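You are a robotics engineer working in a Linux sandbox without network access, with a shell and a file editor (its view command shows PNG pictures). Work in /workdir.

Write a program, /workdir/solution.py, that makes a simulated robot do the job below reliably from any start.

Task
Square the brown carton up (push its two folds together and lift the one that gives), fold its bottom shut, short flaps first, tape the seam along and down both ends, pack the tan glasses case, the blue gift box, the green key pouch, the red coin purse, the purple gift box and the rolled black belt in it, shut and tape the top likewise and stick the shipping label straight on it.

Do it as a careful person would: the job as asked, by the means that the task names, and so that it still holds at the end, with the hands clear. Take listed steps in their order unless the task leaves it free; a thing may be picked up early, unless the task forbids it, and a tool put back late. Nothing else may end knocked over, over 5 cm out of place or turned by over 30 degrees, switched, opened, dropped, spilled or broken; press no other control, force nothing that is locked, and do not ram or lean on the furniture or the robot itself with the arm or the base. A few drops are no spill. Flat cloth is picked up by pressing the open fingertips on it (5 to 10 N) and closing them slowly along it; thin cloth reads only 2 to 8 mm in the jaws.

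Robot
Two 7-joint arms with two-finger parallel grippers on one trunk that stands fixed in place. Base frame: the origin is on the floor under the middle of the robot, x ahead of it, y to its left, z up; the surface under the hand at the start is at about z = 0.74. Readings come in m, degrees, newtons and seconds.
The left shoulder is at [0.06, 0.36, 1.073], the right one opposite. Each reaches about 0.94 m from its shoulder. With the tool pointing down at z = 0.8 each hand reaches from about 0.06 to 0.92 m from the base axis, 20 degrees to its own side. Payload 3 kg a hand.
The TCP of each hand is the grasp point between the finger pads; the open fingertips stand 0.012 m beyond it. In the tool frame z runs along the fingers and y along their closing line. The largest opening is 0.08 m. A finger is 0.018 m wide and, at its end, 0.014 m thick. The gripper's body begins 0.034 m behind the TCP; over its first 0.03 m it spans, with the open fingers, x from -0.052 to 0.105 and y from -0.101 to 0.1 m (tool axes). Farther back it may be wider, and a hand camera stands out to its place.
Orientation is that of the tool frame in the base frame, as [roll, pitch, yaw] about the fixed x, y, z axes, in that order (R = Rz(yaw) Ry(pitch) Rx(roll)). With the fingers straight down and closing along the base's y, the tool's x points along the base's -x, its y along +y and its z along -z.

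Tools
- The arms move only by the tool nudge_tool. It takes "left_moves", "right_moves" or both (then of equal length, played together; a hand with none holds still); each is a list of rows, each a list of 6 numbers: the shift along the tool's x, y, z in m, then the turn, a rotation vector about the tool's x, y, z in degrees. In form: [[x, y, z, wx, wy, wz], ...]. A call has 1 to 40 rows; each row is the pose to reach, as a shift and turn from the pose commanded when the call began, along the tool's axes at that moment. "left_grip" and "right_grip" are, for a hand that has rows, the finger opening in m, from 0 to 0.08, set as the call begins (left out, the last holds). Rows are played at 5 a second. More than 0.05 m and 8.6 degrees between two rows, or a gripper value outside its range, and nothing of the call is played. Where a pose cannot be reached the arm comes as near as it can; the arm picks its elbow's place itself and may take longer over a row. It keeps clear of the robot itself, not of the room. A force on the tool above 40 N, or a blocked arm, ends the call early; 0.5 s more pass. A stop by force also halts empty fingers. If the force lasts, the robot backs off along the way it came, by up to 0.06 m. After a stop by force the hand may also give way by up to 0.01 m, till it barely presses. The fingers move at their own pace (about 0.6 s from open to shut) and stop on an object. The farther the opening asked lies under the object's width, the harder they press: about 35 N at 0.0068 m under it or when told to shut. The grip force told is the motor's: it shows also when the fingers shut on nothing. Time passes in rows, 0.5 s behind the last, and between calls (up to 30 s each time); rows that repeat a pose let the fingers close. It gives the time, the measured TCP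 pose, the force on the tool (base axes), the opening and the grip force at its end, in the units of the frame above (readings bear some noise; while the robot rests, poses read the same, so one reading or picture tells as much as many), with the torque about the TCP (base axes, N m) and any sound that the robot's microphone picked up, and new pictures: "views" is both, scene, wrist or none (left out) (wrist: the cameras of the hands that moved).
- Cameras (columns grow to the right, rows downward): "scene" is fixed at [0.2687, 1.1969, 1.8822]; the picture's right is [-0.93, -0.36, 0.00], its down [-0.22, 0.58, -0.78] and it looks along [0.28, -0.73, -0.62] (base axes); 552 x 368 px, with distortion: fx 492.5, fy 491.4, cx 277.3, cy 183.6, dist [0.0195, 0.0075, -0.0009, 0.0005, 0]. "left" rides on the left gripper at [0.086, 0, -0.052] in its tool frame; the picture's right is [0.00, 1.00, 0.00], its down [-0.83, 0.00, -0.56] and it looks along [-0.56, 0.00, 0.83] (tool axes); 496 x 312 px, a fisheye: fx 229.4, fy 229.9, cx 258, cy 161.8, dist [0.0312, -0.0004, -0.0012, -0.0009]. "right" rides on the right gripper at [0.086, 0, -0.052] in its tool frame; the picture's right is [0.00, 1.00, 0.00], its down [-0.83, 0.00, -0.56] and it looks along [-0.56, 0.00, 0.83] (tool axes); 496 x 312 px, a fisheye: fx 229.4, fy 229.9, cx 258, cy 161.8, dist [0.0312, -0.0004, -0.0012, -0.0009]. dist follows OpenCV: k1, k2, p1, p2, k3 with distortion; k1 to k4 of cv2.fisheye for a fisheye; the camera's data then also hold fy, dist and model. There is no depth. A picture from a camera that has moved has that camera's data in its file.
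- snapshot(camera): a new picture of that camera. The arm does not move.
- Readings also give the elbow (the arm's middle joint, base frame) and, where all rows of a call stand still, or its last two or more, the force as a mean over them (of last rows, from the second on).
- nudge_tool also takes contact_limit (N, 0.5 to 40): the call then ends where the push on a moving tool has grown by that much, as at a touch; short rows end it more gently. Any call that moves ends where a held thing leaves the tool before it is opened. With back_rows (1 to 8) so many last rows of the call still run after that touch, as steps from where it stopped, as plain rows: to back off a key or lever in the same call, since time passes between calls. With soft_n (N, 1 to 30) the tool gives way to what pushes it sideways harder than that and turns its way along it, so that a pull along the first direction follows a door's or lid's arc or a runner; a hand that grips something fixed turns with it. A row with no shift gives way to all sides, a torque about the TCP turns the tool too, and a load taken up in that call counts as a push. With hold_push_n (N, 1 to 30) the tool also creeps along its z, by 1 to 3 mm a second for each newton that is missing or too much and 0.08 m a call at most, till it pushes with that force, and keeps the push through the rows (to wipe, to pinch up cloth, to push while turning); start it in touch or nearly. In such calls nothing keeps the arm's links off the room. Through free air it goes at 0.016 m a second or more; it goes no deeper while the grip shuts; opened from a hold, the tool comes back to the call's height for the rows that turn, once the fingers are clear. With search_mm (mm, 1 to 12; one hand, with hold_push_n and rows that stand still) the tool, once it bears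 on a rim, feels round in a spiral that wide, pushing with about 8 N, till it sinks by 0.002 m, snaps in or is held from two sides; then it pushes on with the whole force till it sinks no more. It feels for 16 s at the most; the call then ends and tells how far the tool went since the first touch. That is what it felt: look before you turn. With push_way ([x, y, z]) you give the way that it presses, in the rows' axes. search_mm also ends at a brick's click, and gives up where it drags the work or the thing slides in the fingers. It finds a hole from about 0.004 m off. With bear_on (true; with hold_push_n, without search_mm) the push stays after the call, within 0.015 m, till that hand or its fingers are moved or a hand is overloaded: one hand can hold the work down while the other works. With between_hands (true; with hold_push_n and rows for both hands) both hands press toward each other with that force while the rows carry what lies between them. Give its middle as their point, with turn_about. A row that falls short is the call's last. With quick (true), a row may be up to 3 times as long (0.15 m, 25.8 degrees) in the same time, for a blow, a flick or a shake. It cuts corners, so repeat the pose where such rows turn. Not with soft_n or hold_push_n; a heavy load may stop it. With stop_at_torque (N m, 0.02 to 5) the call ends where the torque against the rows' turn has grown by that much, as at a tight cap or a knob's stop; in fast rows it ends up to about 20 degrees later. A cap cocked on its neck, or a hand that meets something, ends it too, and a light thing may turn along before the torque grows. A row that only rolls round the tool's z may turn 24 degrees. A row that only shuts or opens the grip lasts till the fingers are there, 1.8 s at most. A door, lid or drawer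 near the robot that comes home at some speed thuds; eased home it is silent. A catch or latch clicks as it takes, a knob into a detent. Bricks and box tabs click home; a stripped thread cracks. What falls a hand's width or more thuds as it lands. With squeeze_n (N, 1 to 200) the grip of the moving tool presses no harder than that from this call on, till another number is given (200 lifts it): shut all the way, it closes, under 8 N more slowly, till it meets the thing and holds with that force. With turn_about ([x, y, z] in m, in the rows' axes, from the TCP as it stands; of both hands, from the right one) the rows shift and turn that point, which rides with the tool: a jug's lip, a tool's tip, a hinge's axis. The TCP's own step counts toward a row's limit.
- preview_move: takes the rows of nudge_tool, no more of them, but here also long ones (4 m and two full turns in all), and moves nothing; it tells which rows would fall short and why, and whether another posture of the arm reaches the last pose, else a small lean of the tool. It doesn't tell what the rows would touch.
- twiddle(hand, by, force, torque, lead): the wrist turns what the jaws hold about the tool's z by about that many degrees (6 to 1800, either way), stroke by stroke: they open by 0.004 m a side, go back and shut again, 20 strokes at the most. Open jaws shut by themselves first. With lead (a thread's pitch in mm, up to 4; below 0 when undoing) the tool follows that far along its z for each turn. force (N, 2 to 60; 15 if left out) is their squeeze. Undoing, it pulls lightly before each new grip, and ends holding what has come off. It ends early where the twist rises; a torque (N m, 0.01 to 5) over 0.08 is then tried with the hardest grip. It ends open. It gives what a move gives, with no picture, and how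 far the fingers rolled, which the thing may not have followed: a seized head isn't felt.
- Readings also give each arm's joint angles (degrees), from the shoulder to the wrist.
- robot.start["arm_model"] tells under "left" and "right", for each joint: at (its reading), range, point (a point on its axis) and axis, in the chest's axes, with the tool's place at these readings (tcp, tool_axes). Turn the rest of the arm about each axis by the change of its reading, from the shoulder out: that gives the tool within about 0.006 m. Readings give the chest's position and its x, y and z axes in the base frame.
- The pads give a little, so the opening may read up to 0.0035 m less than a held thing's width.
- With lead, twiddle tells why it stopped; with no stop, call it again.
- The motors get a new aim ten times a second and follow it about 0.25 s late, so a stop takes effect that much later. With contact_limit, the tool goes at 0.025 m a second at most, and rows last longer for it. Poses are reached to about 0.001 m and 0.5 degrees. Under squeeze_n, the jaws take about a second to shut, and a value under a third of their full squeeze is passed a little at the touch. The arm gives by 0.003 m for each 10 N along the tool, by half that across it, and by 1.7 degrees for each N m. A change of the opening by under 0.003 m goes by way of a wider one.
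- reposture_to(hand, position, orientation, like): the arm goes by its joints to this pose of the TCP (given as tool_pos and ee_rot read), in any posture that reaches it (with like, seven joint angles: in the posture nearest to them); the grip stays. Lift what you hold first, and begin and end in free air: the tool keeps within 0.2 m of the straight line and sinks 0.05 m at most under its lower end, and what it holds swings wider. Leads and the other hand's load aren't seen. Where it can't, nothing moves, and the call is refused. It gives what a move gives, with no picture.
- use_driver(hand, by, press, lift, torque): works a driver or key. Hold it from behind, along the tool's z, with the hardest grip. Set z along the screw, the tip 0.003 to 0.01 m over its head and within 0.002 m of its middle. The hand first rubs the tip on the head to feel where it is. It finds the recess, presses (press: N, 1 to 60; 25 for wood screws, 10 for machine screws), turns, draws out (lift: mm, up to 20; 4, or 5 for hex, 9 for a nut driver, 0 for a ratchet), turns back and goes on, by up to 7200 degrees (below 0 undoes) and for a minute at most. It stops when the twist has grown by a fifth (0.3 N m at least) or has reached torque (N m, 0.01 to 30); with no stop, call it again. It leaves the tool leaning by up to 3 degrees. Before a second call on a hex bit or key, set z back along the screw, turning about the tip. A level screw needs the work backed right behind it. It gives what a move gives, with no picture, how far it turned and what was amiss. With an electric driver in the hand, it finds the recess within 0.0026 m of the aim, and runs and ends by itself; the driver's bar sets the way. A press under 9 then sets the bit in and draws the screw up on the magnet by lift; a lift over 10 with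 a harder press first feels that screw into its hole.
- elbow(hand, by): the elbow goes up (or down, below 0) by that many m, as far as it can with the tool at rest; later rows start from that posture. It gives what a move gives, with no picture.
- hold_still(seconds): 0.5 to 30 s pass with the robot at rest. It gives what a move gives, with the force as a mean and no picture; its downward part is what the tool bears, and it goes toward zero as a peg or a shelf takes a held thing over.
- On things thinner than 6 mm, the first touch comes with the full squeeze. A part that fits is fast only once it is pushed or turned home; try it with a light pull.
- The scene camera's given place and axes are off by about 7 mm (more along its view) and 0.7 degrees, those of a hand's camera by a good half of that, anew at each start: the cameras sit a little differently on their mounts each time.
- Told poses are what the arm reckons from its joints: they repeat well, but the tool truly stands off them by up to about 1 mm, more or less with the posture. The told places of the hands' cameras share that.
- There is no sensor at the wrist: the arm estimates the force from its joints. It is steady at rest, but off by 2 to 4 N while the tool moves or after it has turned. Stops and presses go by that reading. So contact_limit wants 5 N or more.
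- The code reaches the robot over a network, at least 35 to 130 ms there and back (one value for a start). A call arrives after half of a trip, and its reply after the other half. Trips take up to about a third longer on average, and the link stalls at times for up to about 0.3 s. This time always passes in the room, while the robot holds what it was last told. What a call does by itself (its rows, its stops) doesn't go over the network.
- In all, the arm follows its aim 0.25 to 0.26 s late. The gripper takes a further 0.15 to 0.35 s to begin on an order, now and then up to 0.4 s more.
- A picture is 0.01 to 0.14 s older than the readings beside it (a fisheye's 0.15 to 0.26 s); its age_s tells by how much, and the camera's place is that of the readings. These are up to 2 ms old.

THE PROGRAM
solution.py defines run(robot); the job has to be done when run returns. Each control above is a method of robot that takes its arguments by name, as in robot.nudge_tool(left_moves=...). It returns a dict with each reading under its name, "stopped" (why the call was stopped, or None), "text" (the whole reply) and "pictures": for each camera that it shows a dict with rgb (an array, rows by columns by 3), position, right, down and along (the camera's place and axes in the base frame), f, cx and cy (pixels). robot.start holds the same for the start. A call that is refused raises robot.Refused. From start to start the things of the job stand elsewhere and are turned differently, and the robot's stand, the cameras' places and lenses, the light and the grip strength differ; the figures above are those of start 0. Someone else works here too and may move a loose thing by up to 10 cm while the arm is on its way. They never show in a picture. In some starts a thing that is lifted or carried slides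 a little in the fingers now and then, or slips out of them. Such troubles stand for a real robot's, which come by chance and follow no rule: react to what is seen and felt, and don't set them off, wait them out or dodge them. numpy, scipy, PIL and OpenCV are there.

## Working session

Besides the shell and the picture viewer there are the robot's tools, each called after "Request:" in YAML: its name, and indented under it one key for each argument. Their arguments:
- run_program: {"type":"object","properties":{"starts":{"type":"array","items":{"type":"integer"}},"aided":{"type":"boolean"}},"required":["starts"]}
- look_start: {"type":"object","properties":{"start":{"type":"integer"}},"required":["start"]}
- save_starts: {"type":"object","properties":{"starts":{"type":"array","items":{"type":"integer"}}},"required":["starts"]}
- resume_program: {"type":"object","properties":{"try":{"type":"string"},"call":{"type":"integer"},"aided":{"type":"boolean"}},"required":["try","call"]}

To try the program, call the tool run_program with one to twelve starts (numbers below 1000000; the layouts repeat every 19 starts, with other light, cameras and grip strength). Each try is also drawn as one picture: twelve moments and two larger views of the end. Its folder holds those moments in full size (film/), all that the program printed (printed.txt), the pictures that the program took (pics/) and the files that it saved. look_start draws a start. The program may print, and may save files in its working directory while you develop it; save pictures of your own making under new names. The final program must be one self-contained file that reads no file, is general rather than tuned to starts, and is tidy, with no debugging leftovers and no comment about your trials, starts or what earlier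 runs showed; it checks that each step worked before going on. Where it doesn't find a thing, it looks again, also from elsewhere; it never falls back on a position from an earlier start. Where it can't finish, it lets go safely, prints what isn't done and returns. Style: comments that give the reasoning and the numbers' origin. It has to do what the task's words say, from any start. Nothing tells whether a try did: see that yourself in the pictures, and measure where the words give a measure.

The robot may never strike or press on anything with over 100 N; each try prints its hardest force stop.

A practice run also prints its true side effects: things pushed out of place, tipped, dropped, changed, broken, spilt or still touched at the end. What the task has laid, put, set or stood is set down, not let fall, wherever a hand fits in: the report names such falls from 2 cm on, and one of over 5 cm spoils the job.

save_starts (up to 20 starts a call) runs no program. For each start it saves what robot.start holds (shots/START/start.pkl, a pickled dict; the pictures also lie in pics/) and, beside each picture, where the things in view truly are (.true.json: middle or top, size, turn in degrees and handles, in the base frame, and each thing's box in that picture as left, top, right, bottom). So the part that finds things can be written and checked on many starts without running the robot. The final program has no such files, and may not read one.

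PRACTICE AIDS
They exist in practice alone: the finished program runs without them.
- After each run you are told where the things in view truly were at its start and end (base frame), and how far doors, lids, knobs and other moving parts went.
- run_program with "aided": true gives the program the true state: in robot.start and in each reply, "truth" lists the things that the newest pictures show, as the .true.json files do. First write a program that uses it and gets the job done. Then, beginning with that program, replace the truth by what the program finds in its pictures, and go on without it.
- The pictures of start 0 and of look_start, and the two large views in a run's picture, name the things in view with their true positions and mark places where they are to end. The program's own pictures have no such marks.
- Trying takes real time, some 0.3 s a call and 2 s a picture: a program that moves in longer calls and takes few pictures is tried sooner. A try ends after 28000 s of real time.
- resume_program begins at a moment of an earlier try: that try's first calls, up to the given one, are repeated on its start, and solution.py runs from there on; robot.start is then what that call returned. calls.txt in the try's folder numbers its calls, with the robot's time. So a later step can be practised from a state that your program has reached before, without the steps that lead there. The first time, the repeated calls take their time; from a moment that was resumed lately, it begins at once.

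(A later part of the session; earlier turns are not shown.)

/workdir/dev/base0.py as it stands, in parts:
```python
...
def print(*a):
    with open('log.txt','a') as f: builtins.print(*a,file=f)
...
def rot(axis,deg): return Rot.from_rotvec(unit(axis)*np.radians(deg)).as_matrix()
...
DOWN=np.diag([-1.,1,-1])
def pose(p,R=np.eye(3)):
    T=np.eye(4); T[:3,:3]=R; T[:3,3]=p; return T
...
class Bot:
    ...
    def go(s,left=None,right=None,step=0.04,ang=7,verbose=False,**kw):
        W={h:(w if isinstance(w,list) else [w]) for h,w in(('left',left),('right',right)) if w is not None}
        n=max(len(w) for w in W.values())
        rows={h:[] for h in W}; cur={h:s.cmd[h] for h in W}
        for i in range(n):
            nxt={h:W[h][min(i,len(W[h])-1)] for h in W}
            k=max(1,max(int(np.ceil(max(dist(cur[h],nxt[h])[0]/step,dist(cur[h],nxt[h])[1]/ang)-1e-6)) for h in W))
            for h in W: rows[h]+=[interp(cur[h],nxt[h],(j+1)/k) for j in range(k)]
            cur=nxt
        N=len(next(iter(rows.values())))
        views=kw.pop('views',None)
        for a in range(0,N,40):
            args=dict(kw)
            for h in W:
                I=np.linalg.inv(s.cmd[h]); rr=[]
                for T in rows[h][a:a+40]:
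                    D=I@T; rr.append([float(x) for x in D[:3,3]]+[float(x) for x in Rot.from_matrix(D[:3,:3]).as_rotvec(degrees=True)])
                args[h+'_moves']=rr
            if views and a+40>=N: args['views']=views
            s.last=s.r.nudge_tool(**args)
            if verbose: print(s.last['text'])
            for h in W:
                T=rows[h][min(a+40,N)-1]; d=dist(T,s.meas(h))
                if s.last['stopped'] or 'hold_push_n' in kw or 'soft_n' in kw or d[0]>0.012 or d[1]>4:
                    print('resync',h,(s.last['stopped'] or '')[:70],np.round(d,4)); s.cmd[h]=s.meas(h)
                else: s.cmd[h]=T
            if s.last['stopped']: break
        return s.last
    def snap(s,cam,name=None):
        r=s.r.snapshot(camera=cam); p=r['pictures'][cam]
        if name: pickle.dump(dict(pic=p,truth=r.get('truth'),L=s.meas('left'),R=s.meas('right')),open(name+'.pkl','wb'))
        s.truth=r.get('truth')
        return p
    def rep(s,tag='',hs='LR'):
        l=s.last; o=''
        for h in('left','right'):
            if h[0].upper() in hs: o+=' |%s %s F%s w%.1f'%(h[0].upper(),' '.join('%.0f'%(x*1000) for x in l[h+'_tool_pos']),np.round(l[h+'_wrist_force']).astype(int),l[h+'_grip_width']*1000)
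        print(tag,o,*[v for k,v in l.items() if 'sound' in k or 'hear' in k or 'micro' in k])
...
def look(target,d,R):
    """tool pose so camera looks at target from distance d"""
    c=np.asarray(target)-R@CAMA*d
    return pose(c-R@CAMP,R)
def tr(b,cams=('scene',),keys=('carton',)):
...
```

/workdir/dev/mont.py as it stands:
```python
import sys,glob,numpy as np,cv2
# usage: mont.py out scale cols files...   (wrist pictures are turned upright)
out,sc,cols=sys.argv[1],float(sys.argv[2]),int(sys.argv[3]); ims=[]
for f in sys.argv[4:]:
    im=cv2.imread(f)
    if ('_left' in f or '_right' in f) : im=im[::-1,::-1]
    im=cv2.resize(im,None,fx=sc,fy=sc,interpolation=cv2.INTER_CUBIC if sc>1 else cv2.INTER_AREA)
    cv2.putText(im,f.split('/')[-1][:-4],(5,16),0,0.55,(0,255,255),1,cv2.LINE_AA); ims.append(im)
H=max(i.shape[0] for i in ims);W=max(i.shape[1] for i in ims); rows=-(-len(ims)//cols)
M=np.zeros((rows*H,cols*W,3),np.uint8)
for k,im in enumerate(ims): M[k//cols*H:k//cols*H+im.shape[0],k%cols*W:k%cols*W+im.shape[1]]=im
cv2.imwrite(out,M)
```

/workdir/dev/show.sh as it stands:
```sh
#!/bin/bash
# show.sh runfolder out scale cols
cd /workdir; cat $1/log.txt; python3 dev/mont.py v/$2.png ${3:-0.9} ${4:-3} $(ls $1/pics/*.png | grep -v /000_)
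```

Request:
resume_program:
  try: "005_start15"
  call: 20
  aided: true

```text
start 15: the program ran to its end; ended at 38 s after 5 calls; force stops 0; side effects: order gun is still touched; picture: runs/007_start15/film.png
truly, at the start (base frame, m): brown carton middle [0.738, 0.085, 0.742], turned -90.0 degrees; tan glasses case middle [0.608, 0.483, 0.756], turned -77.0 degrees; brown carton inside top [0.693, 0.085, 0.828], turned -90.0 degrees; blue gift box middle [0.819, -0.485, 0.751], turned 177.0 degrees; green key pouch middle [0.603, -0.438, 0.751], turned 75.0 degrees; red coin purse middle [0.736, 0.469, 0.752], turned 40.0 degrees; purple gift box middle [0.919, -0.475, 0.754], turned -99.0 degrees; rolled black belt middle [0.61, 0.356, 0.755], turned -43.0 degrees; shipping label middle [0.848, 0.35, 0.815], turned -90.0 degrees; brown carton back bottom flap middle [0.644, -0.085, 0.752], turned to 0.0 degrees (shut 90.0, open 0.0); brown carton back wall middle [0.738, -0.085, 0.752], turned to 178.0 degrees (shut 90.0, open 0.0); brown carton left bottom flap middle [0.648, 0.12, 0.749], turned to 0.0 degrees (shut 90.0, open 0.0); brown carton front bottom flap middle [0.644, 0.085, 0.742], turned to 0.0 degrees (shut 90.0, open 0.0); red tape gun middle [0.752, -0.3, 0.769], turned 0.0 degrees; brown carton back top flap middle [0.832, -0.085, 0.752], turned to 0.0 degrees (shut 90.0, open 0.0); brown carton left wall middle [0.738, 0.12, 0.749], turned to 2.0 degrees (shut 90.0, open 0.0)
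truly, at the end (base frame, m): brown carton middle [0.739, 0.085, 0.742], turned -90.0 degrees; tan glasses case middle [0.608, 0.483, 0.756], turned -77.0 degrees; brown carton inside top [0.694, 0.085, 0.828], turned -90.0 degrees; blue gift box middle [0.819, -0.485, 0.751], turned 177.0 degrees; red coin purse middle [0.736, 0.469, 0.752], turned 40.0 degrees; purple gift box middle [0.919, -0.475, 0.754], turned -99.0 degrees; rolled black belt middle [0.61, 0.356, 0.755], turned -43.0 degrees; shipping label middle [0.848, 0.35, 0.815], turned -90.0 degrees; red tape gun middle [0.739, -0.125, 0.976], turned 90.0 degrees; brown carton front top flap middle [0.833, 0.085, 0.742], turned to 0.0 degrees (shut 90.0, open 0.0); brown carton left wall middle [0.739, 0.12, 0.749], turned to 2.0 degrees (shut 90.0, open 0.0); brown carton left top flap middle [0.829, 0.12, 0.749], turned to 0.0 degrees (shut 90.0, open 0.0); brown carton back wall middle [0.739, -0.085, 0.752], turned to 178.0 degrees (shut 90.0, open 0.0); brown carton back top flap middle [0.833, -0.085, 0.752], turned to 0.0 degrees (shut 90.0, open 0.0); brown carton front bottom flap middle [0.645, 0.085, 0.742], turned to 0.0 degrees (shut 90.0, open 0.0); brown carton left bottom flap middle [0.649, 0.12, 0.749], turned to 0.0 degrees (shut 90.0, open 0.0)
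truly, parts that move: brown carton back bottom flap turns from 90 (shut) to 0 (open) degrees: 0 at the start, 0 to 0 on the way, 0 at the end; brown carton back wall turns from 90 (shut) to 0 (open) degrees: 178 at the start, 178 to 178 on the way, 178 at the end; brown carton left bottom flap turns from 90 (shut) to 0 (open) degrees: 0 at the start, 0 to 0 on the way, 0 at the end; brown carton front bottom flap turns from 90 (shut) to 0 (open) degrees: 0 at the start, 0 to 0 on the way, 0 at the end; brown carton back top flap turns from 90 (shut) to 0 (open) degrees: 0 at the start, 0 to 0 on the way, 0 at the end; brown carton left wall turns from 90 (shut) to 0 (open) degrees: 2 at the start, 2 to 2 on the way, 2 at the end; brown carton left top flap turns from 90 (shut) to 0 (open) degrees: 0 at the start, 0 to 0 on the way, 0 at the end; brown carton front top flap turns from 90 (shut) to 0 (open) degrees: 0 at the start, 0 to 0 on the way, 0 at the end
```

```bash
cd /workdir; ls runs; cat runs/006*/log.txt runs/007*/log.txt;  python3 dev/mont.py v/a.png 1.05 3 $(ls runs/00[67]*/pics/*.png | grep -v /000_)
```

```text
002_start2
003_start2
003_start3
004_start15
004_start2
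005_start15
005_start2
006_start2
007_start15
  |L 711 31 757 F[2 1 0] w19.5 |R 711 -280 989 F[ 2  3 -2] w20.3
   TRUTH left wall=51.6; back wall=128.4
   TRUTH left wall=51.7; back wall=128.3
   TRUTH brown carton [0.739, -0.065, 0.742] yaw -90.0 tilt 0; brown carton inside [0.694, -0.065, 0.828] yaw -90.0 tilt None; back wall=153.3; back bottom flap=0; right wall=26.7; back top flap=0.1; right bottom flap=-0.2; left bottom flap=-0
[{'name': 'brown carton', 'centre': [0.739, -0.065, 0.742], 'size': [0.24, 0.101, 0.004], 'yaw': -90.0, 'tilt': 0, 'foot_top_z': [0.74, 0.744]}, {'name': 'tan glasses case', 'centre': [0.737, 0.368, 0.756], 'size': [0.134, 0.049, 0.032], 'yaw': 106.0, 'tilt': 0, 'foot_top_z': [0.74, 0.772]}, {'name': 'brown carton inside', 'top': [0.694, -0.065, 0.828], 'size': [0.228, 0.158], 'yaw': -90.0}, {'name': 'blue gift box', 'centre': [0.707, -0.547, 0.751], 'size': [0.095, 0.058, 0.022], 'yaw': -17.0, 'tilt': 0, 'foot_top_z': [0.74, 0.762]}, {'name': 'green key pouch', 'centre': [0.595, -0.501, 0.751], 'size': [0.084, 0.04, 0.022], 'yaw': 97.0, 'tilt': 0, 'foot_top_z': [0.74, 0.762]}, {'name': 'red coin purse', 'centre': [0.735, 0.24, 0.752], 'size': [0.074, 0.05, 0.024], 'yaw': -167.0, 'tilt': 0, 'foot_top_z': [0.74, 0.764]}, {'name': 'purple gift box', 'centre': [0.88, -0.517, 0.754], 'size': [0.07, 0.045, 0.028], 'yaw': 151.0, 'tilt': 0, 'foot_top_z': [0.74, 0.768]}, {'name': 'rolled black belt', 'centre': [0.64, 0.277, 0.755], 'size': [0.056, 0.056, 0.03], 'yaw': 103.0, 'tilt': 0, 'foot_top_z': [0.74, 0.77]}, {'name': 'shipping label', 'centre': [0.848, 0.3, 0.815], 'size': [0.076, 0.114, 0.0], 'yaw': -90.0, 'tilt': 0, 'foot_top_z': [0.814, 0.816]}, {'name': 'brown carton back wall', 'centre': [0.74, -0.216, 0.822], 'moves': 'turns', 'axis': [-1.0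, 0.0, 0.0], 'pivot': [0.74, -0.336, 0.82], 'now': 153.3, 'shut_open': [90.0, 0.0]}, {'name': 'brown carton back bottom flap', 'centre': [0.646, -0.217, 0.822], 'handles': [[0.611, -0.256, 0.822]], 'moves': 'turns', 'axis': [0.0, -1.0, 0.0], 'pivot': [0.689, -0.217, 0.822], 'now': 0.0, 'shut_open': [90.0, 0.0]}, {'name': 'brown carton right wall', 'centre': [0.74, -0.262, 0.78], 'moves': 'turns', 'axis': [-1.0, 0.0, 0.0], 'pivot': [0.739, -0.185, 0.744], 'now': 26.7, 'shut_open': [90.0, 0.0]}, {'name': 'brown carton back top flap', 'centre': [0.833, -0.216, 0.822], 'handles': [[0.868, -0.216, 0.822]], 'moves': 'turns', 'axis': [0.0, 1.0, 0.0], 'pivot': [0.79, -0.216, 0.822], 'now': 0.1, 'shut_open': [90.0, 0.0]}, {'name': 'brown carton right bottom flap', 'centre': [0.65, -0.262, 0.78], 'handles': [[0.615, -0.238, 0.768]], 'moves': 'turns', 'axis': [0.0, 0.89, -0.45], 'pivot': [0.693, -0.262, 0.78], 'now': -0.2, 'shut_open': [90.0, 0.0]}, {'name': 'red tape gun', 'centre': [0.752, -0.355, 0.769], 'size': [0.307, 0.125, 0.058], 'yaw': 0.0, 'tilt': 0, 'foot_top_z': [0.74, 0.798], 'handles': [[0.658, -0.372, 0.769]]}, {'name': 'brown carton left bottom flap', 'centre': [0.649, -0.02, 0.784], 'handles': [[0.614, -0.045, 0.796]], 'moves': 'turns', 'axis': [0.0, -0.89, 0.45], 'pivot': [0.692, -0.02, 0.784], 'now': -0.0, 'shut_open': [90.0, 0.0]}]
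  |L 775 33 945 F[-1  0 -1] w80.0 |R 739 -141 1027 F[ 1  1 -5] w21.8
```

View /workdir/v/a.png

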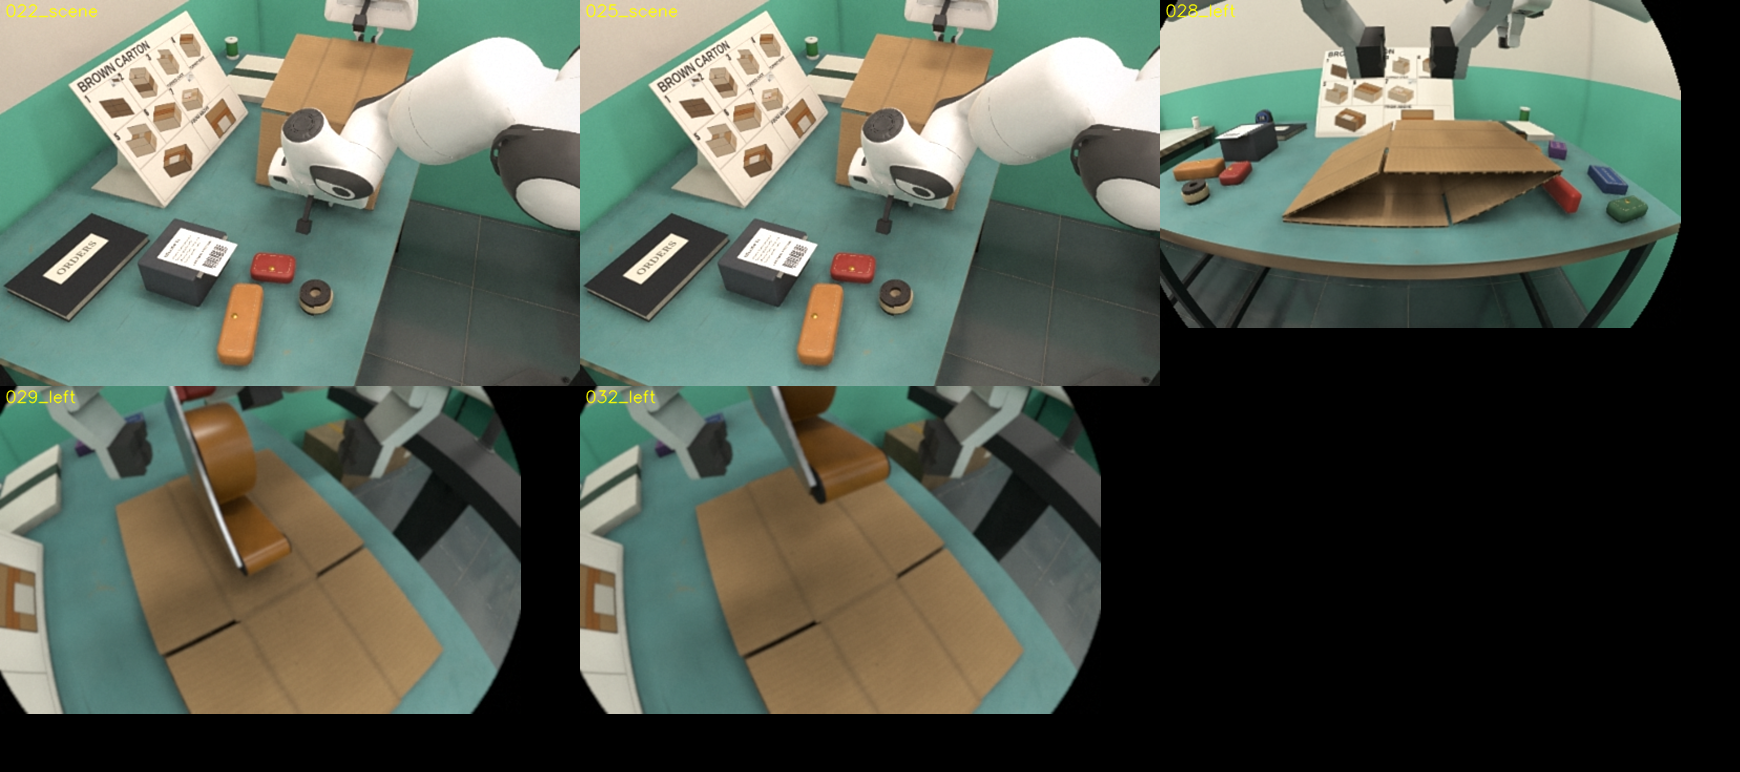

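```bash
cd /workdir; cat > dev/e2.py <<'E'
NOSE=np.array([-0.196,-0.034,0])
def run(robot):
    b=Bot(robot)
    RG=np.array([Z,-Y,X]).T
    def G(p,a=0,yaw=0):
        R=rot(Z,yaw)@rot(X,a)@RG
        return pose(np.array(p)-R@NOSE,R)
    b.go(left=pose([0,0.05,0.15])@b.cmd['left'])
    b.go(left=look([0.74,-0.08,0.77],0.36,rot(Z,-100)@rot(Y,-20)@DOWN))
    x=0.74
    for a,z in ((-30,0.753),(39,0.748)):
        b.go(right=[G([x,-0.13,0.8],a),G([x,-0.13,0.77],a),G([x,-0.13,z],a)],step=0.01); b.rep('a%d'%a,'R')
        b.go(right=G([x,-0.08,z],a),step=0.005); b.rep('','R')
        b.go(right=G([x,-0.07,0.8],a),step=0.005); b.rep('','R'); b.snap('left')
    s=rot(Z,-60)@Y; p=np.array([0.575,-0.3,0]); a=55
    b.go(right=[G([0.7,-0.2,0.9],a,-20),G(p+0.85*Z,a,-60),G(p+0.77*Z,a,-60)]); b.rep('edge','R')
    b.go(left=look([0.575,-0.3,0.77],0.3,rot(Z,-80)@rot(Y,-25)@DOWN))
    b.go(right=G(p+0.748*Z,a,-60),step=0.004); b.rep('','R'); b.snap('left')
    b.go(right=G(p+0.748*Z+0.015*s,a,-60),step=0.004); b.rep('','R')
    b.go(right=G(p+0.748*Z+0.025*s,20,-60),step=0.004); b.rep('','R')
    b.go(right=G(p+0.748*Z+0.08*s,20,-60),step=0.004); b.rep('','R'); b.snap('left')
    b.go(right=G(p+0.79*Z+0.1*s,20,-60),step=0.004); b.rep('','R'); tr(b,('left',),('tape',))
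E
cat dev/base0.py dev/e2.py > solution.py
```

```text
(no output)
```

Request:
resume_program:
  try: "005_start15"
  call: 20
  aided: true

```text
start 15: the program ran to its end; ended at 76 s after 20 calls; force stops 0; side effects: order gun is still touched; picture: runs/008_start15/film.png
truly, at the start (base frame, m): brown carton middle [0.738, 0.085, 0.742], turned -90.0 degrees; tan glasses case middle [0.608, 0.483, 0.756], turned -77.0 degrees; brown carton inside top [0.693, 0.085, 0.828], turned -90.0 degrees; blue gift box middle [0.819, -0.485, 0.751], turned 177.0 degrees; green key pouch middle [0.603, -0.438, 0.751], turned 75.0 degrees; red coin purse middle [0.736, 0.469, 0.752], turned 40.0 degrees; purple gift box middle [0.919, -0.475, 0.754], turned -99.0 degrees; rolled black belt middle [0.61, 0.356, 0.755], turned -43.0 degrees; shipping label middle [0.848, 0.35, 0.815], turned -90.0 degrees; brown carton back bottom flap middle [0.644, -0.085, 0.752], turned to 0.0 degrees (shut 90.0, open 0.0); brown carton back wall middle [0.738, -0.085, 0.752], turned to 178.0 degrees (shut 90.0, open 0.0); brown carton left bottom flap middle [0.648, 0.12, 0.749], turned to 0.0 degrees (shut 90.0, open 0.0); brown carton front bottom flap middle [0.644, 0.085, 0.742], turned to 0.0 degrees (shut 90.0, open 0.0); red tape gun middle [0.752, -0.3, 0.769], turned 0.0 degrees; brown carton back top flap middle [0.832, -0.085, 0.752], turned to 0.0 degrees (shut 90.0, open 0.0); brown carton left wall middle [0.738, 0.12, 0.749], turned to 2.0 degrees (shut 90.0, open 0.0)
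truly, at the end (base frame, m): brown carton middle [0.739, 0.085, 0.742], turned -90.0 degrees; tan glasses case middle [0.608, 0.483, 0.756], turned -77.0 degrees; brown carton inside top [0.694, 0.085, 0.828], turned -90.0 degrees; blue gift box middle [0.819, -0.485, 0.751], turned 177.0 degrees; green key pouch middle [0.603, -0.438, 0.751], turned 75.0 degrees; red coin purse middle [0.736, 0.469, 0.752], turned 40.0 degrees; purple gift box middle [0.919, -0.475, 0.754], turned -99.0 degrees; rolled black belt middle [0.61, 0.356, 0.755], turned -43.0 degrees; shipping label middle [0.848, 0.35, 0.815], turned -90.0 degrees; red tape gun middle [0.507, -0.327, 0.868], turned 62.0 degrees; brown carton right bottom flap middle [0.649, -0.12, 0.745], turned to 0.0 degrees (shut 90.0, open 0.0); brown carton back bottom flap middle [0.645, -0.085, 0.752], turned to 0.0 degrees (shut 90.0, open 0.0); brown carton back wall middle [0.739, -0.085, 0.752], turned to 178.0 degrees (shut 90.0, open 0.0); brown carton front bottom flap middle [0.645, 0.085, 0.742], turned to 0.0 degrees (shut 90.0, open 0.0); brown carton left bottom flap middle [0.649, 0.12, 0.749], turned to 0.0 degrees (shut 90.0, open 0.0); brown carton right top flap middle [0.829, -0.12, 0.745], turned to 0.0 degrees (shut 90.0, open 0.0)
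truly, parts that move: brown carton back bottom flap turns from 90 (shut) to 0 (open) degrees: 0 at the start, 0 to 0 on the way, 0 at the end; brown carton back wall turns from 90 (shut) to 0 (open) degrees: 178 at the start, 178 to 178 on the way, 178 at the end; brown carton left bottom flap turns from 90 (shut) to 0 (open) degrees: 0 at the start, 0 to 0 on the way, 0 at the end; brown carton front bottom flap turns from 90 (shut) to 0 (open) degrees: 0 at the start, 0 to 0 on the way, 0 at the end; brown carton back top flap turns from 90 (shut) to 0 (open) degrees: 0 at the start, 0 to 0 on the way, 0 at the end; brown carton left wall turns from 90 (shut) to 0 (open) degrees: 2 at the start, 2 to 2 on the way, 2 at the end; brown carton left top flap turns from 90 (shut) to 0 (open) degrees: 0 at the start, 0 to 0 on the way, 0 at the end; brown carton front top flap turns from 90 (shut) to 0 (open) degrees: 0 at the start, 0 to 0 on the way, 0 at the end
```

```bash
cd /workdir; dev/show.sh runs/008_start15 a 1.1 3
```

```text
a-30  |R 742 -62 944 F[1 3 2] w21.8
  |R 742 -12 945 F[1 1 2] w21.8
  |R 740 -2 987 F[-2  2 -8] w21.8
a39  |R 742 -282 883 F[ 0 -2  7] w22.2
  |R 742 -232 884 F[ 1 -2  5] w22.2
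  |R 740 -220 931 F[ 0  1 -8] w21.8
edge  |R 419 -391 854 F[ 0  1 -5] w21.8
  |R 418 -392 835 F[-8  0  6] w21.8
  |R 431 -384 835 F[-8  0  3] w21.8
  |R 511 -338 920 F[ 0  2 -7] w21.8
resync right  [0.0546 0.3852]
  |R 512 -338 920 F[ 0  2 -8] w21.8
resync right  [0.0857 0.4411]
  |R 512 -338 920 F[ 0  2 -8] w21.8
   TRUTH red tape gun [0.507, -0.327, 0.868] yaw 62.0 tilt 79
```

View /workdir/v/a.png

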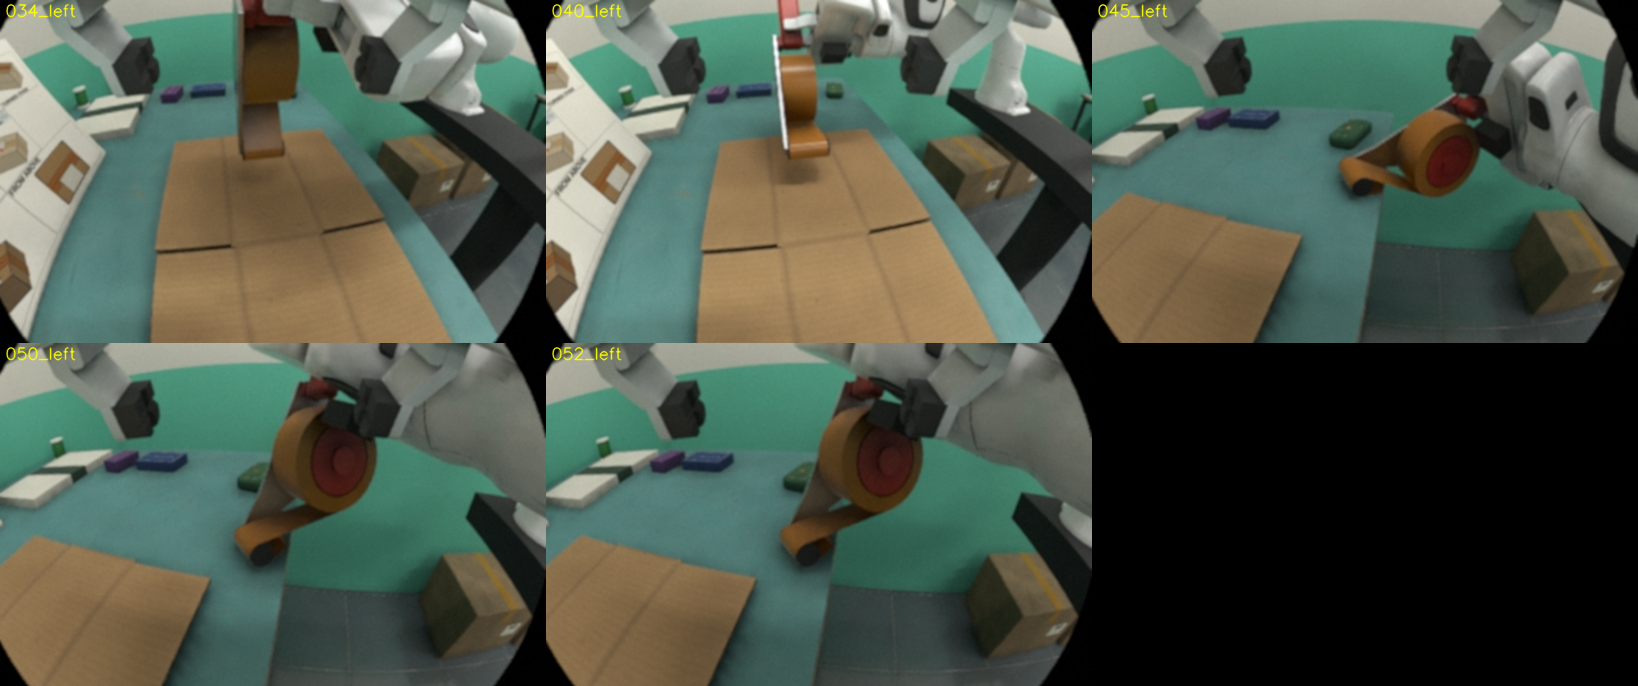

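```bash
cd /workdir; cat > dev/e2.py <<'E'
NOSE=np.array([-0.196,-0.034,0])
def run(robot):
    b=Bot(robot)
    RG=np.array([Z,-Y,X]).T
    def G(p,a=0,yaw=90):
        R=rot(Z,yaw)@rot(X,a)@RG
        return pose(np.array(p)-R@NOSE,R)
    b.go(left=pose([0,0.05,0.15])@b.cmd['left'])
    b.go(left=look([0.70,0.12,0.77],0.22,rot(Z,-90)@rot(Y,-20)@DOWN))
    y=0.12
    for a,z in ((-30,0.755),(0,0.755)):
        b.go(right=G([0.735,y,0.8],a)); b.go(right=[G([0.735,y,0.77],a),G([0.735,y,z],a)],step=0.005); b.rep('a%d'%a,'R'); b.snap('left')
        b.go(right=G([0.70,y,z],a),step=0.005); b.rep('','R')
        b.go(right=G([0.66,y,z],a),step=0.005); b.rep('','R')
        b.go(right=G([0.65,y,0.79],a),step=0.005); b.rep('','R'); tr(b,('left',),('tape',))
E
cat dev/base0.py dev/e2.py > solution.py
```

```text
(no output)
```

Request:
resume_program:
  try: "005_start15"
  call: 20
  aided: true

```text
start 15: the program ran to its end; ended at 51 s after 16 calls; force stops 0; side effects: order gun is still touched; picture: runs/009_start15/film.png
truly, at the start (base frame, m): brown carton middle [0.738, 0.085, 0.742], turned -90.0 degrees; tan glasses case middle [0.608, 0.483, 0.756], turned -77.0 degrees; brown carton inside top [0.693, 0.085, 0.828], turned -90.0 degrees; blue gift box middle [0.819, -0.485, 0.751], turned 177.0 degrees; green key pouch middle [0.603, -0.438, 0.751], turned 75.0 degrees; red coin purse middle [0.736, 0.469, 0.752], turned 40.0 degrees; purple gift box middle [0.919, -0.475, 0.754], turned -99.0 degrees; rolled black belt middle [0.61, 0.356, 0.755], turned -43.0 degrees; shipping label middle [0.848, 0.35, 0.815], turned -90.0 degrees; brown carton back bottom flap middle [0.644, -0.085, 0.752], turned to 0.0 degrees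 (shut 90.0, open 0.0); brown carton back wall middle [0.738, -0.085, 0.752], turned to 178.0 degrees (shut 90.0, open 0.0); brown carton left bottom flap middle [0.648, 0.12, 0.749], turned to 0.0 degrees (shut 90.0, open 0.0); brown carton front bottom flap middle [0.644, 0.085, 0.742], turned to 0.0 degrees (shut 90.0, open 0.0); red tape gun middle [0.752, -0.3, 0.769], turned 0.0 degrees; brown carton back top flap middle [0.832, -0.085, 0.752], turned to 0.0 degrees (shut 90.0, open 0.0); brown carton left wall middle [0.738, 0.12, 0.749], turned to 2.0 degrees (shut 90.0, open 0.0)
truly, at the end (base frame, m): brown carton middle [0.739, 0.085, 0.742], turned -90.0 degrees; tan glasses case middle [0.608, 0.483, 0.756], turned -77.0 degrees; blue gift box middle [0.819, -0.485, 0.751], turned 177.0 degrees; red coin purse middle [0.736, 0.469, 0.752], turned 40.0 degrees; purple gift box middle [0.919, -0.475, 0.754], turned -99.0 degrees; rolled black belt middle [0.61, 0.356, 0.755], turned -43.0 degrees; shipping label middle [0.848, 0.35, 0.815], turned -90.0 degrees; red tape gun middle [0.7, 0.123, 0.924], turned 37.0 degrees; brown carton left wall middle [0.739, 0.12, 0.749], turned to 2.0 degrees (shut 90.0, open 0.0); brown carton left bottom flap middle [0.649, 0.12, 0.749], turned to 0.0 degrees (shut 90.0, open 0.0); brown carton front bottom flap middle [0.645, 0.085, 0.742], turned to 0.0 degrees (shut 90.0, open 0.0); brown carton left top flap middle [0.829, 0.12, 0.749], turned to 0.0 degrees (shut 90.0, open 0.0); brown carton front top flap middle [0.833, 0.085, 0.742], turned to 0.0 degrees (shut 90.0, open 0.0); label feeder middle [0.874, 0.35, 0.777], turned -90.0 degrees; brown carton back bottom flap middle [0.645, -0.085, 0.752], turned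 to 0.0 degrees (shut 90.0, open 0.0); brown carton back wall middle [0.739, -0.085, 0.752], turned to 178.0 degrees (shut 90.0, open 0.0)
truly, parts that move: brown carton back bottom flap turns from 90 (shut) to 0 (open) degrees: 0 at the start, 0 to 0 on the way, 0 at the end; brown carton back wall turns from 90 (shut) to 0 (open) degrees: 178 at the start, 178 to 178 on the way, 178 at the end; brown carton left bottom flap turns from 90 (shut) to 0 (open) degrees: 0 at the start, 0 to 0 on the way, 0 at the end; brown carton front bottom flap turns from 90 (shut) to 0 (open) degrees: 0 at the start, 0 to 0 on the way, 0 at the end; brown carton back top flap turns from 90 (shut) to 0 (open) degrees: 0 at the start, 0 to 0 on the way, 0 at the end; brown carton left wall turns from 90 (shut) to 0 (open) degrees: 2 at the start, 2 to 2 on the way, 2 at the end; brown carton left top flap turns from 90 (shut) to 0 (open) degrees: 0 at the start, 0 to 0 on the way, 0 at the end; brown carton front top flap turns from 90 (shut) to 0 (open) degrees: 0 at the start, 0 to 0 on the way, 0 at the end
```

```bash
cd /workdir; dev/show.sh runs/009_start15 a 1.3 2
```

```text
resync right  [ 0.035 13.936]
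resync right  [ 0.0422 11.7932]
a-30  |R 672 94 975 F[-1  1 -4] w21.8
resync right  [ 0.0374 10.0154]
  |R 656 103 963 F[ 1  1 -6] w21.8
resync right  [0.0402 7.6704]
  |R 628 109 955 F[ 0  0 -4] w21.8
resync right  [0.027  6.6058]
  |R 605 113 965 F[ 0  2 -5] w21.8
   TRUTH red tape gun [0.645, 0.116, 0.928] yaw 9.0 tilt 96
resync right  [ 0.1357 24.475 ]
resync right  [ 0.1123 20.8436]
a0  |R 659 115 971 F[ 0  0 -6] w21.8
resync right  [ 0.0659 17.6334]
  |R 671 115 968 F[-2  0 -5] w21.8
resync right  [ 0.0261 15.7663]
  |R 674 116 966 F[-1  0 -6] w21.8
resync right  [ 0.0182 13.3644]
  |R 674 117 971 F[-1 -1 -5] w21.8
   TRUTH red tape gun [0.7, 0.123, 0.924] yaw 37.0 tilt 98
```

View /workdir/v/a.png

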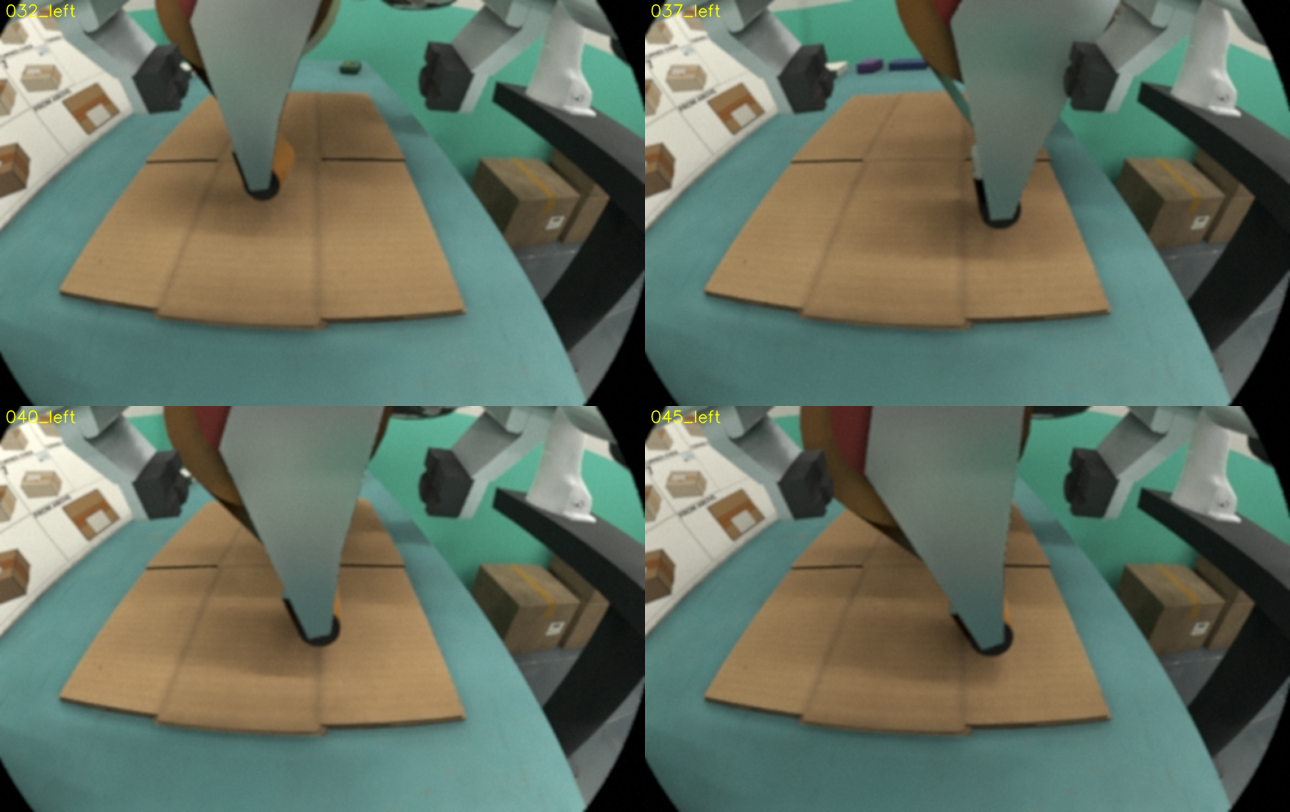

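```bash
cd /workdir; python3 - <<'E'
t=open('dev/base0.py').read()
t=t.replace("print('resync',h,(s.last['stopped'] or '')[:70],np.round(d,4))","print('resync',h,(s.last['stopped'] or '')[:70],np.round(d,4),*[l[55:] for l in s.last['text'].split('\\n') if 'out of reach' in l])")
t=t.replace("            if verbose: print(s.last['text'])\n","""            if verbose: print(s.last['text'])
            for l in s.last['text'].split('\\n'):
                if not l.startswith(('left_','right_','clock','chest','left joints','right joints','stopped in')) and 'out of reach' not in l: print('   !',l[:300])
""")
open('dev/base0.py','w').write(t)
t=open('dev/e2.py').read().replace("0.22,rot(Z,-90)@rot(Y,-20)","0.3,rot(Z,-90)@rot(Y,-35)")
t+='''    b.go(left=pose([0.65,0.15,0.95],rot(Z,-90)@DOWN)); b.rep(); b.snap('scene')
'''
open('dev/e2.py','w').write(t)
E
cat dev/base0.py dev/e2.py > solution.py
```

```text
(no output)
```

Request:
resume_program:
  try: "005_start15"
  call: 20
  aided: true

```text
start 15: the program ran to its end; ended at 54 s after 18 calls; force stops 1, the hardest at 40 N; side effects: order gun is still touched; picture: runs/010_start15/film.png
truly, at the start (base frame, m): brown carton middle [0.738, 0.085, 0.742], turned -90.0 degrees; tan glasses case middle [0.608, 0.483, 0.756], turned -77.0 degrees; brown carton inside top [0.693, 0.085, 0.828], turned -90.0 degrees; blue gift box middle [0.819, -0.485, 0.751], turned 177.0 degrees; green key pouch middle [0.603, -0.438, 0.751], turned 75.0 degrees; red coin purse middle [0.736, 0.469, 0.752], turned 40.0 degrees; purple gift box middle [0.919, -0.475, 0.754], turned -99.0 degrees; rolled black belt middle [0.61, 0.356, 0.755], turned -43.0 degrees; shipping label middle [0.848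, 0.35, 0.815], turned -90.0 degrees; brown carton back bottom flap middle [0.644, -0.085, 0.752], turned to 0.0 degrees (shut 90.0, open 0.0); brown carton back wall middle [0.738, -0.085, 0.752], turned to 178.0 degrees (shut 90.0, open 0.0); brown carton left bottom flap middle [0.648, 0.12, 0.749], turned to 0.0 degrees (shut 90.0, open 0.0); brown carton front bottom flap middle [0.644, 0.085, 0.742], turned to 0.0 degrees (shut 90.0, open 0.0); red tape gun middle [0.752, -0.3, 0.769], turned 0.0 degrees; brown carton back top flap middle [0.832, -0.085, 0.752], turned to 0.0 degrees (shut 90.0, open 0.0); brown carton left wall middle [0.738, 0.12, 0.749], turned to 2.0 degrees (shut 90.0, open 0.0)
truly, at the end (base frame, m): brown carton middle [0.739, 0.085, 0.742], turned -90.0 degrees; tan glasses case middle [0.608, 0.483, 0.756], turned -77.0 degrees; blue gift box middle [0.819, -0.485, 0.751], turned 177.0 degrees; green key pouch middle [0.603, -0.438, 0.751], turned 75.0 degrees; red coin purse middle [0.736, 0.469, 0.752], turned 40.0 degrees; purple gift box middle [0.919, -0.475, 0.754], turned -99.0 degrees; rolled black belt middle [0.61, 0.356, 0.755], turned -43.0 degrees; shipping label middle [0.848, 0.35, 0.815], turned -90.0 degrees; red tape gun middle [0.702, 0.112, 0.926], turned 48.0 degrees; brown carton left bottom flap middle [0.649, 0.12, 0.749], turned to 0.0 degrees (shut 90.0, open 0.0); brown carton left wall middle [0.739, 0.12, 0.749], turned to 2.0 degrees (shut 90.0, open 0.0); brown carton front bottom flap middle [0.645, 0.085, 0.742], turned to 0.0 degrees (shut 90.0, open 0.0); brown carton left top flap middle [0.829, 0.12, 0.749], turned to 0.0 degrees (shut 90.0, open 0.0); brown carton front top flap middle [0.833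, 0.085, 0.742], turned to 0.0 degrees (shut 90.0, open 0.0); brown carton back bottom flap middle [0.645, -0.085, 0.752], turned to 0.0 degrees (shut 90.0, open 0.0); brown carton back wall middle [0.739, -0.085, 0.752], turned to 178.0 degrees (shut 90.0, open 0.0)
truly, parts that move: brown carton back bottom flap turns from 90 (shut) to 0 (open) degrees: 0 at the start, 0 to 0 on the way, 0 at the end; brown carton back wall turns from 90 (shut) to 0 (open) degrees: 178 at the start, 178 to 178 on the way, 178 at the end; brown carton left bottom flap turns from 90 (shut) to 0 (open) degrees: 0 at the start, 0 to 0 on the way, 0 at the end; brown carton front bottom flap turns from 90 (shut) to 0 (open) degrees: 0 at the start, 0 to 0 on the way, 0 at the end; brown carton back top flap turns from 90 (shut) to 0 (open) degrees: 0 at the start, 0 to 0 on the way, 0 at the end; brown carton left wall turns from 90 (shut) to 0 (open) degrees: 2 at the start, 2 to 2 on the way, 2 at the end; brown carton left top flap turns from 90 (shut) to 0 (open) degrees: 0 at the start, 0 to 0 on the way, 0 at the end; brown carton front top flap turns from 90 (shut) to 0 (open) degrees: 0 at the start, 0 to 0 on the way, 0 at the end
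```

```bash
cd /workdir; dev/show.sh runs/010_start15 a 1.1 3
```

```text
resync right  [ 0.0344 13.9015] an: row 15 (row 15: joint 2, 5 at its end (1 is at the shoulder); short by 0.017 m and 7.0 degrees)
resync right  [ 0.0418 11.9329] an: row 3 (row 3: joint 2, 5 at its end (1 is at the shoulder); short by 0.005 m and 3.0 degrees)
a-30  |R 672 94 974 F[-2  1 -4] w21.8
resync right  [0.0377 9.6463] an: row 5 (row 5: joint 2, 5 at its end (1 is at the shoulder); short by 0.004 m and 3.0 degrees)
  |R 656 102 964 F[ 1  1 -6] w21.8
resync right  [0.04   7.8529] an: row 7 (row 7: joint 2, 5 at its end (1 is at the shoulder); short by 0.003 m and 3.0 degrees)
  |R 628 109 955 F[ 0  1 -4] w21.8
resync right  [0.0275 6.6424] an: row 6 (row 6: joint 2, 5 at its end (1 is at the shoulder); short by 0.003 m and 3.0 degrees)
  |R 605 113 964 F[ 0  2 -5] w21.8
   TRUTH red tape gun [0.644, 0.115, 0.928] yaw 9.0 tilt 96
resync right  [ 0.1358 24.4925] an: row 2 (row 2: joint 2, 5 at its end (1 is at the shoulder); short by 0.035 m and 7.0 degrees)
resync right  [ 0.1126 20.7458] an: row 6 (row 6: joint 2, 5 at its end (1 is at the shoulder); short by 0.007 m and 3.0 degrees)
a0  |R 658 115 971 F[ 1  0 -6] w21.8
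resync right  [ 0.0657 17.6783] an: row 4 (row 4: joint 2, 5 at its end (1 is at the shoulder); short by 0.007 m and 3.0 degrees)
  |R 671 116 968 F[-2  1 -5] w21.8
resync right  [ 0.0257 15.4959] an: row 2 (row 2: joint 2, 5 at its end (1 is at the shoulder); short by 0.007 m and 4.0 degrees)
  |R 674 116 966 F[-1  0 -6] w21.8
resync right  [ 0.0188 13.4872] an: row 2 (row 2: joint 2, 5 at its end (1 is at the shoulder); short by 0.005 m and 4.0 degrees)
  |R 673 117 971 F[-1 -1 -5] w21.8
   TRUTH red tape gun [0.699, 0.123, 0.924] yaw 37.0 tilt 98
   ! stops so far: 1, the hardest at 40 N
resync left stopped in row 5 (left hand): the force on the tool passed its limit a [0.0199 2.9365]
  |L 654 168 942 F[-1  2  0] w80.0 |R 676 104 973 F[ 1 -1 -4] w21.8
```

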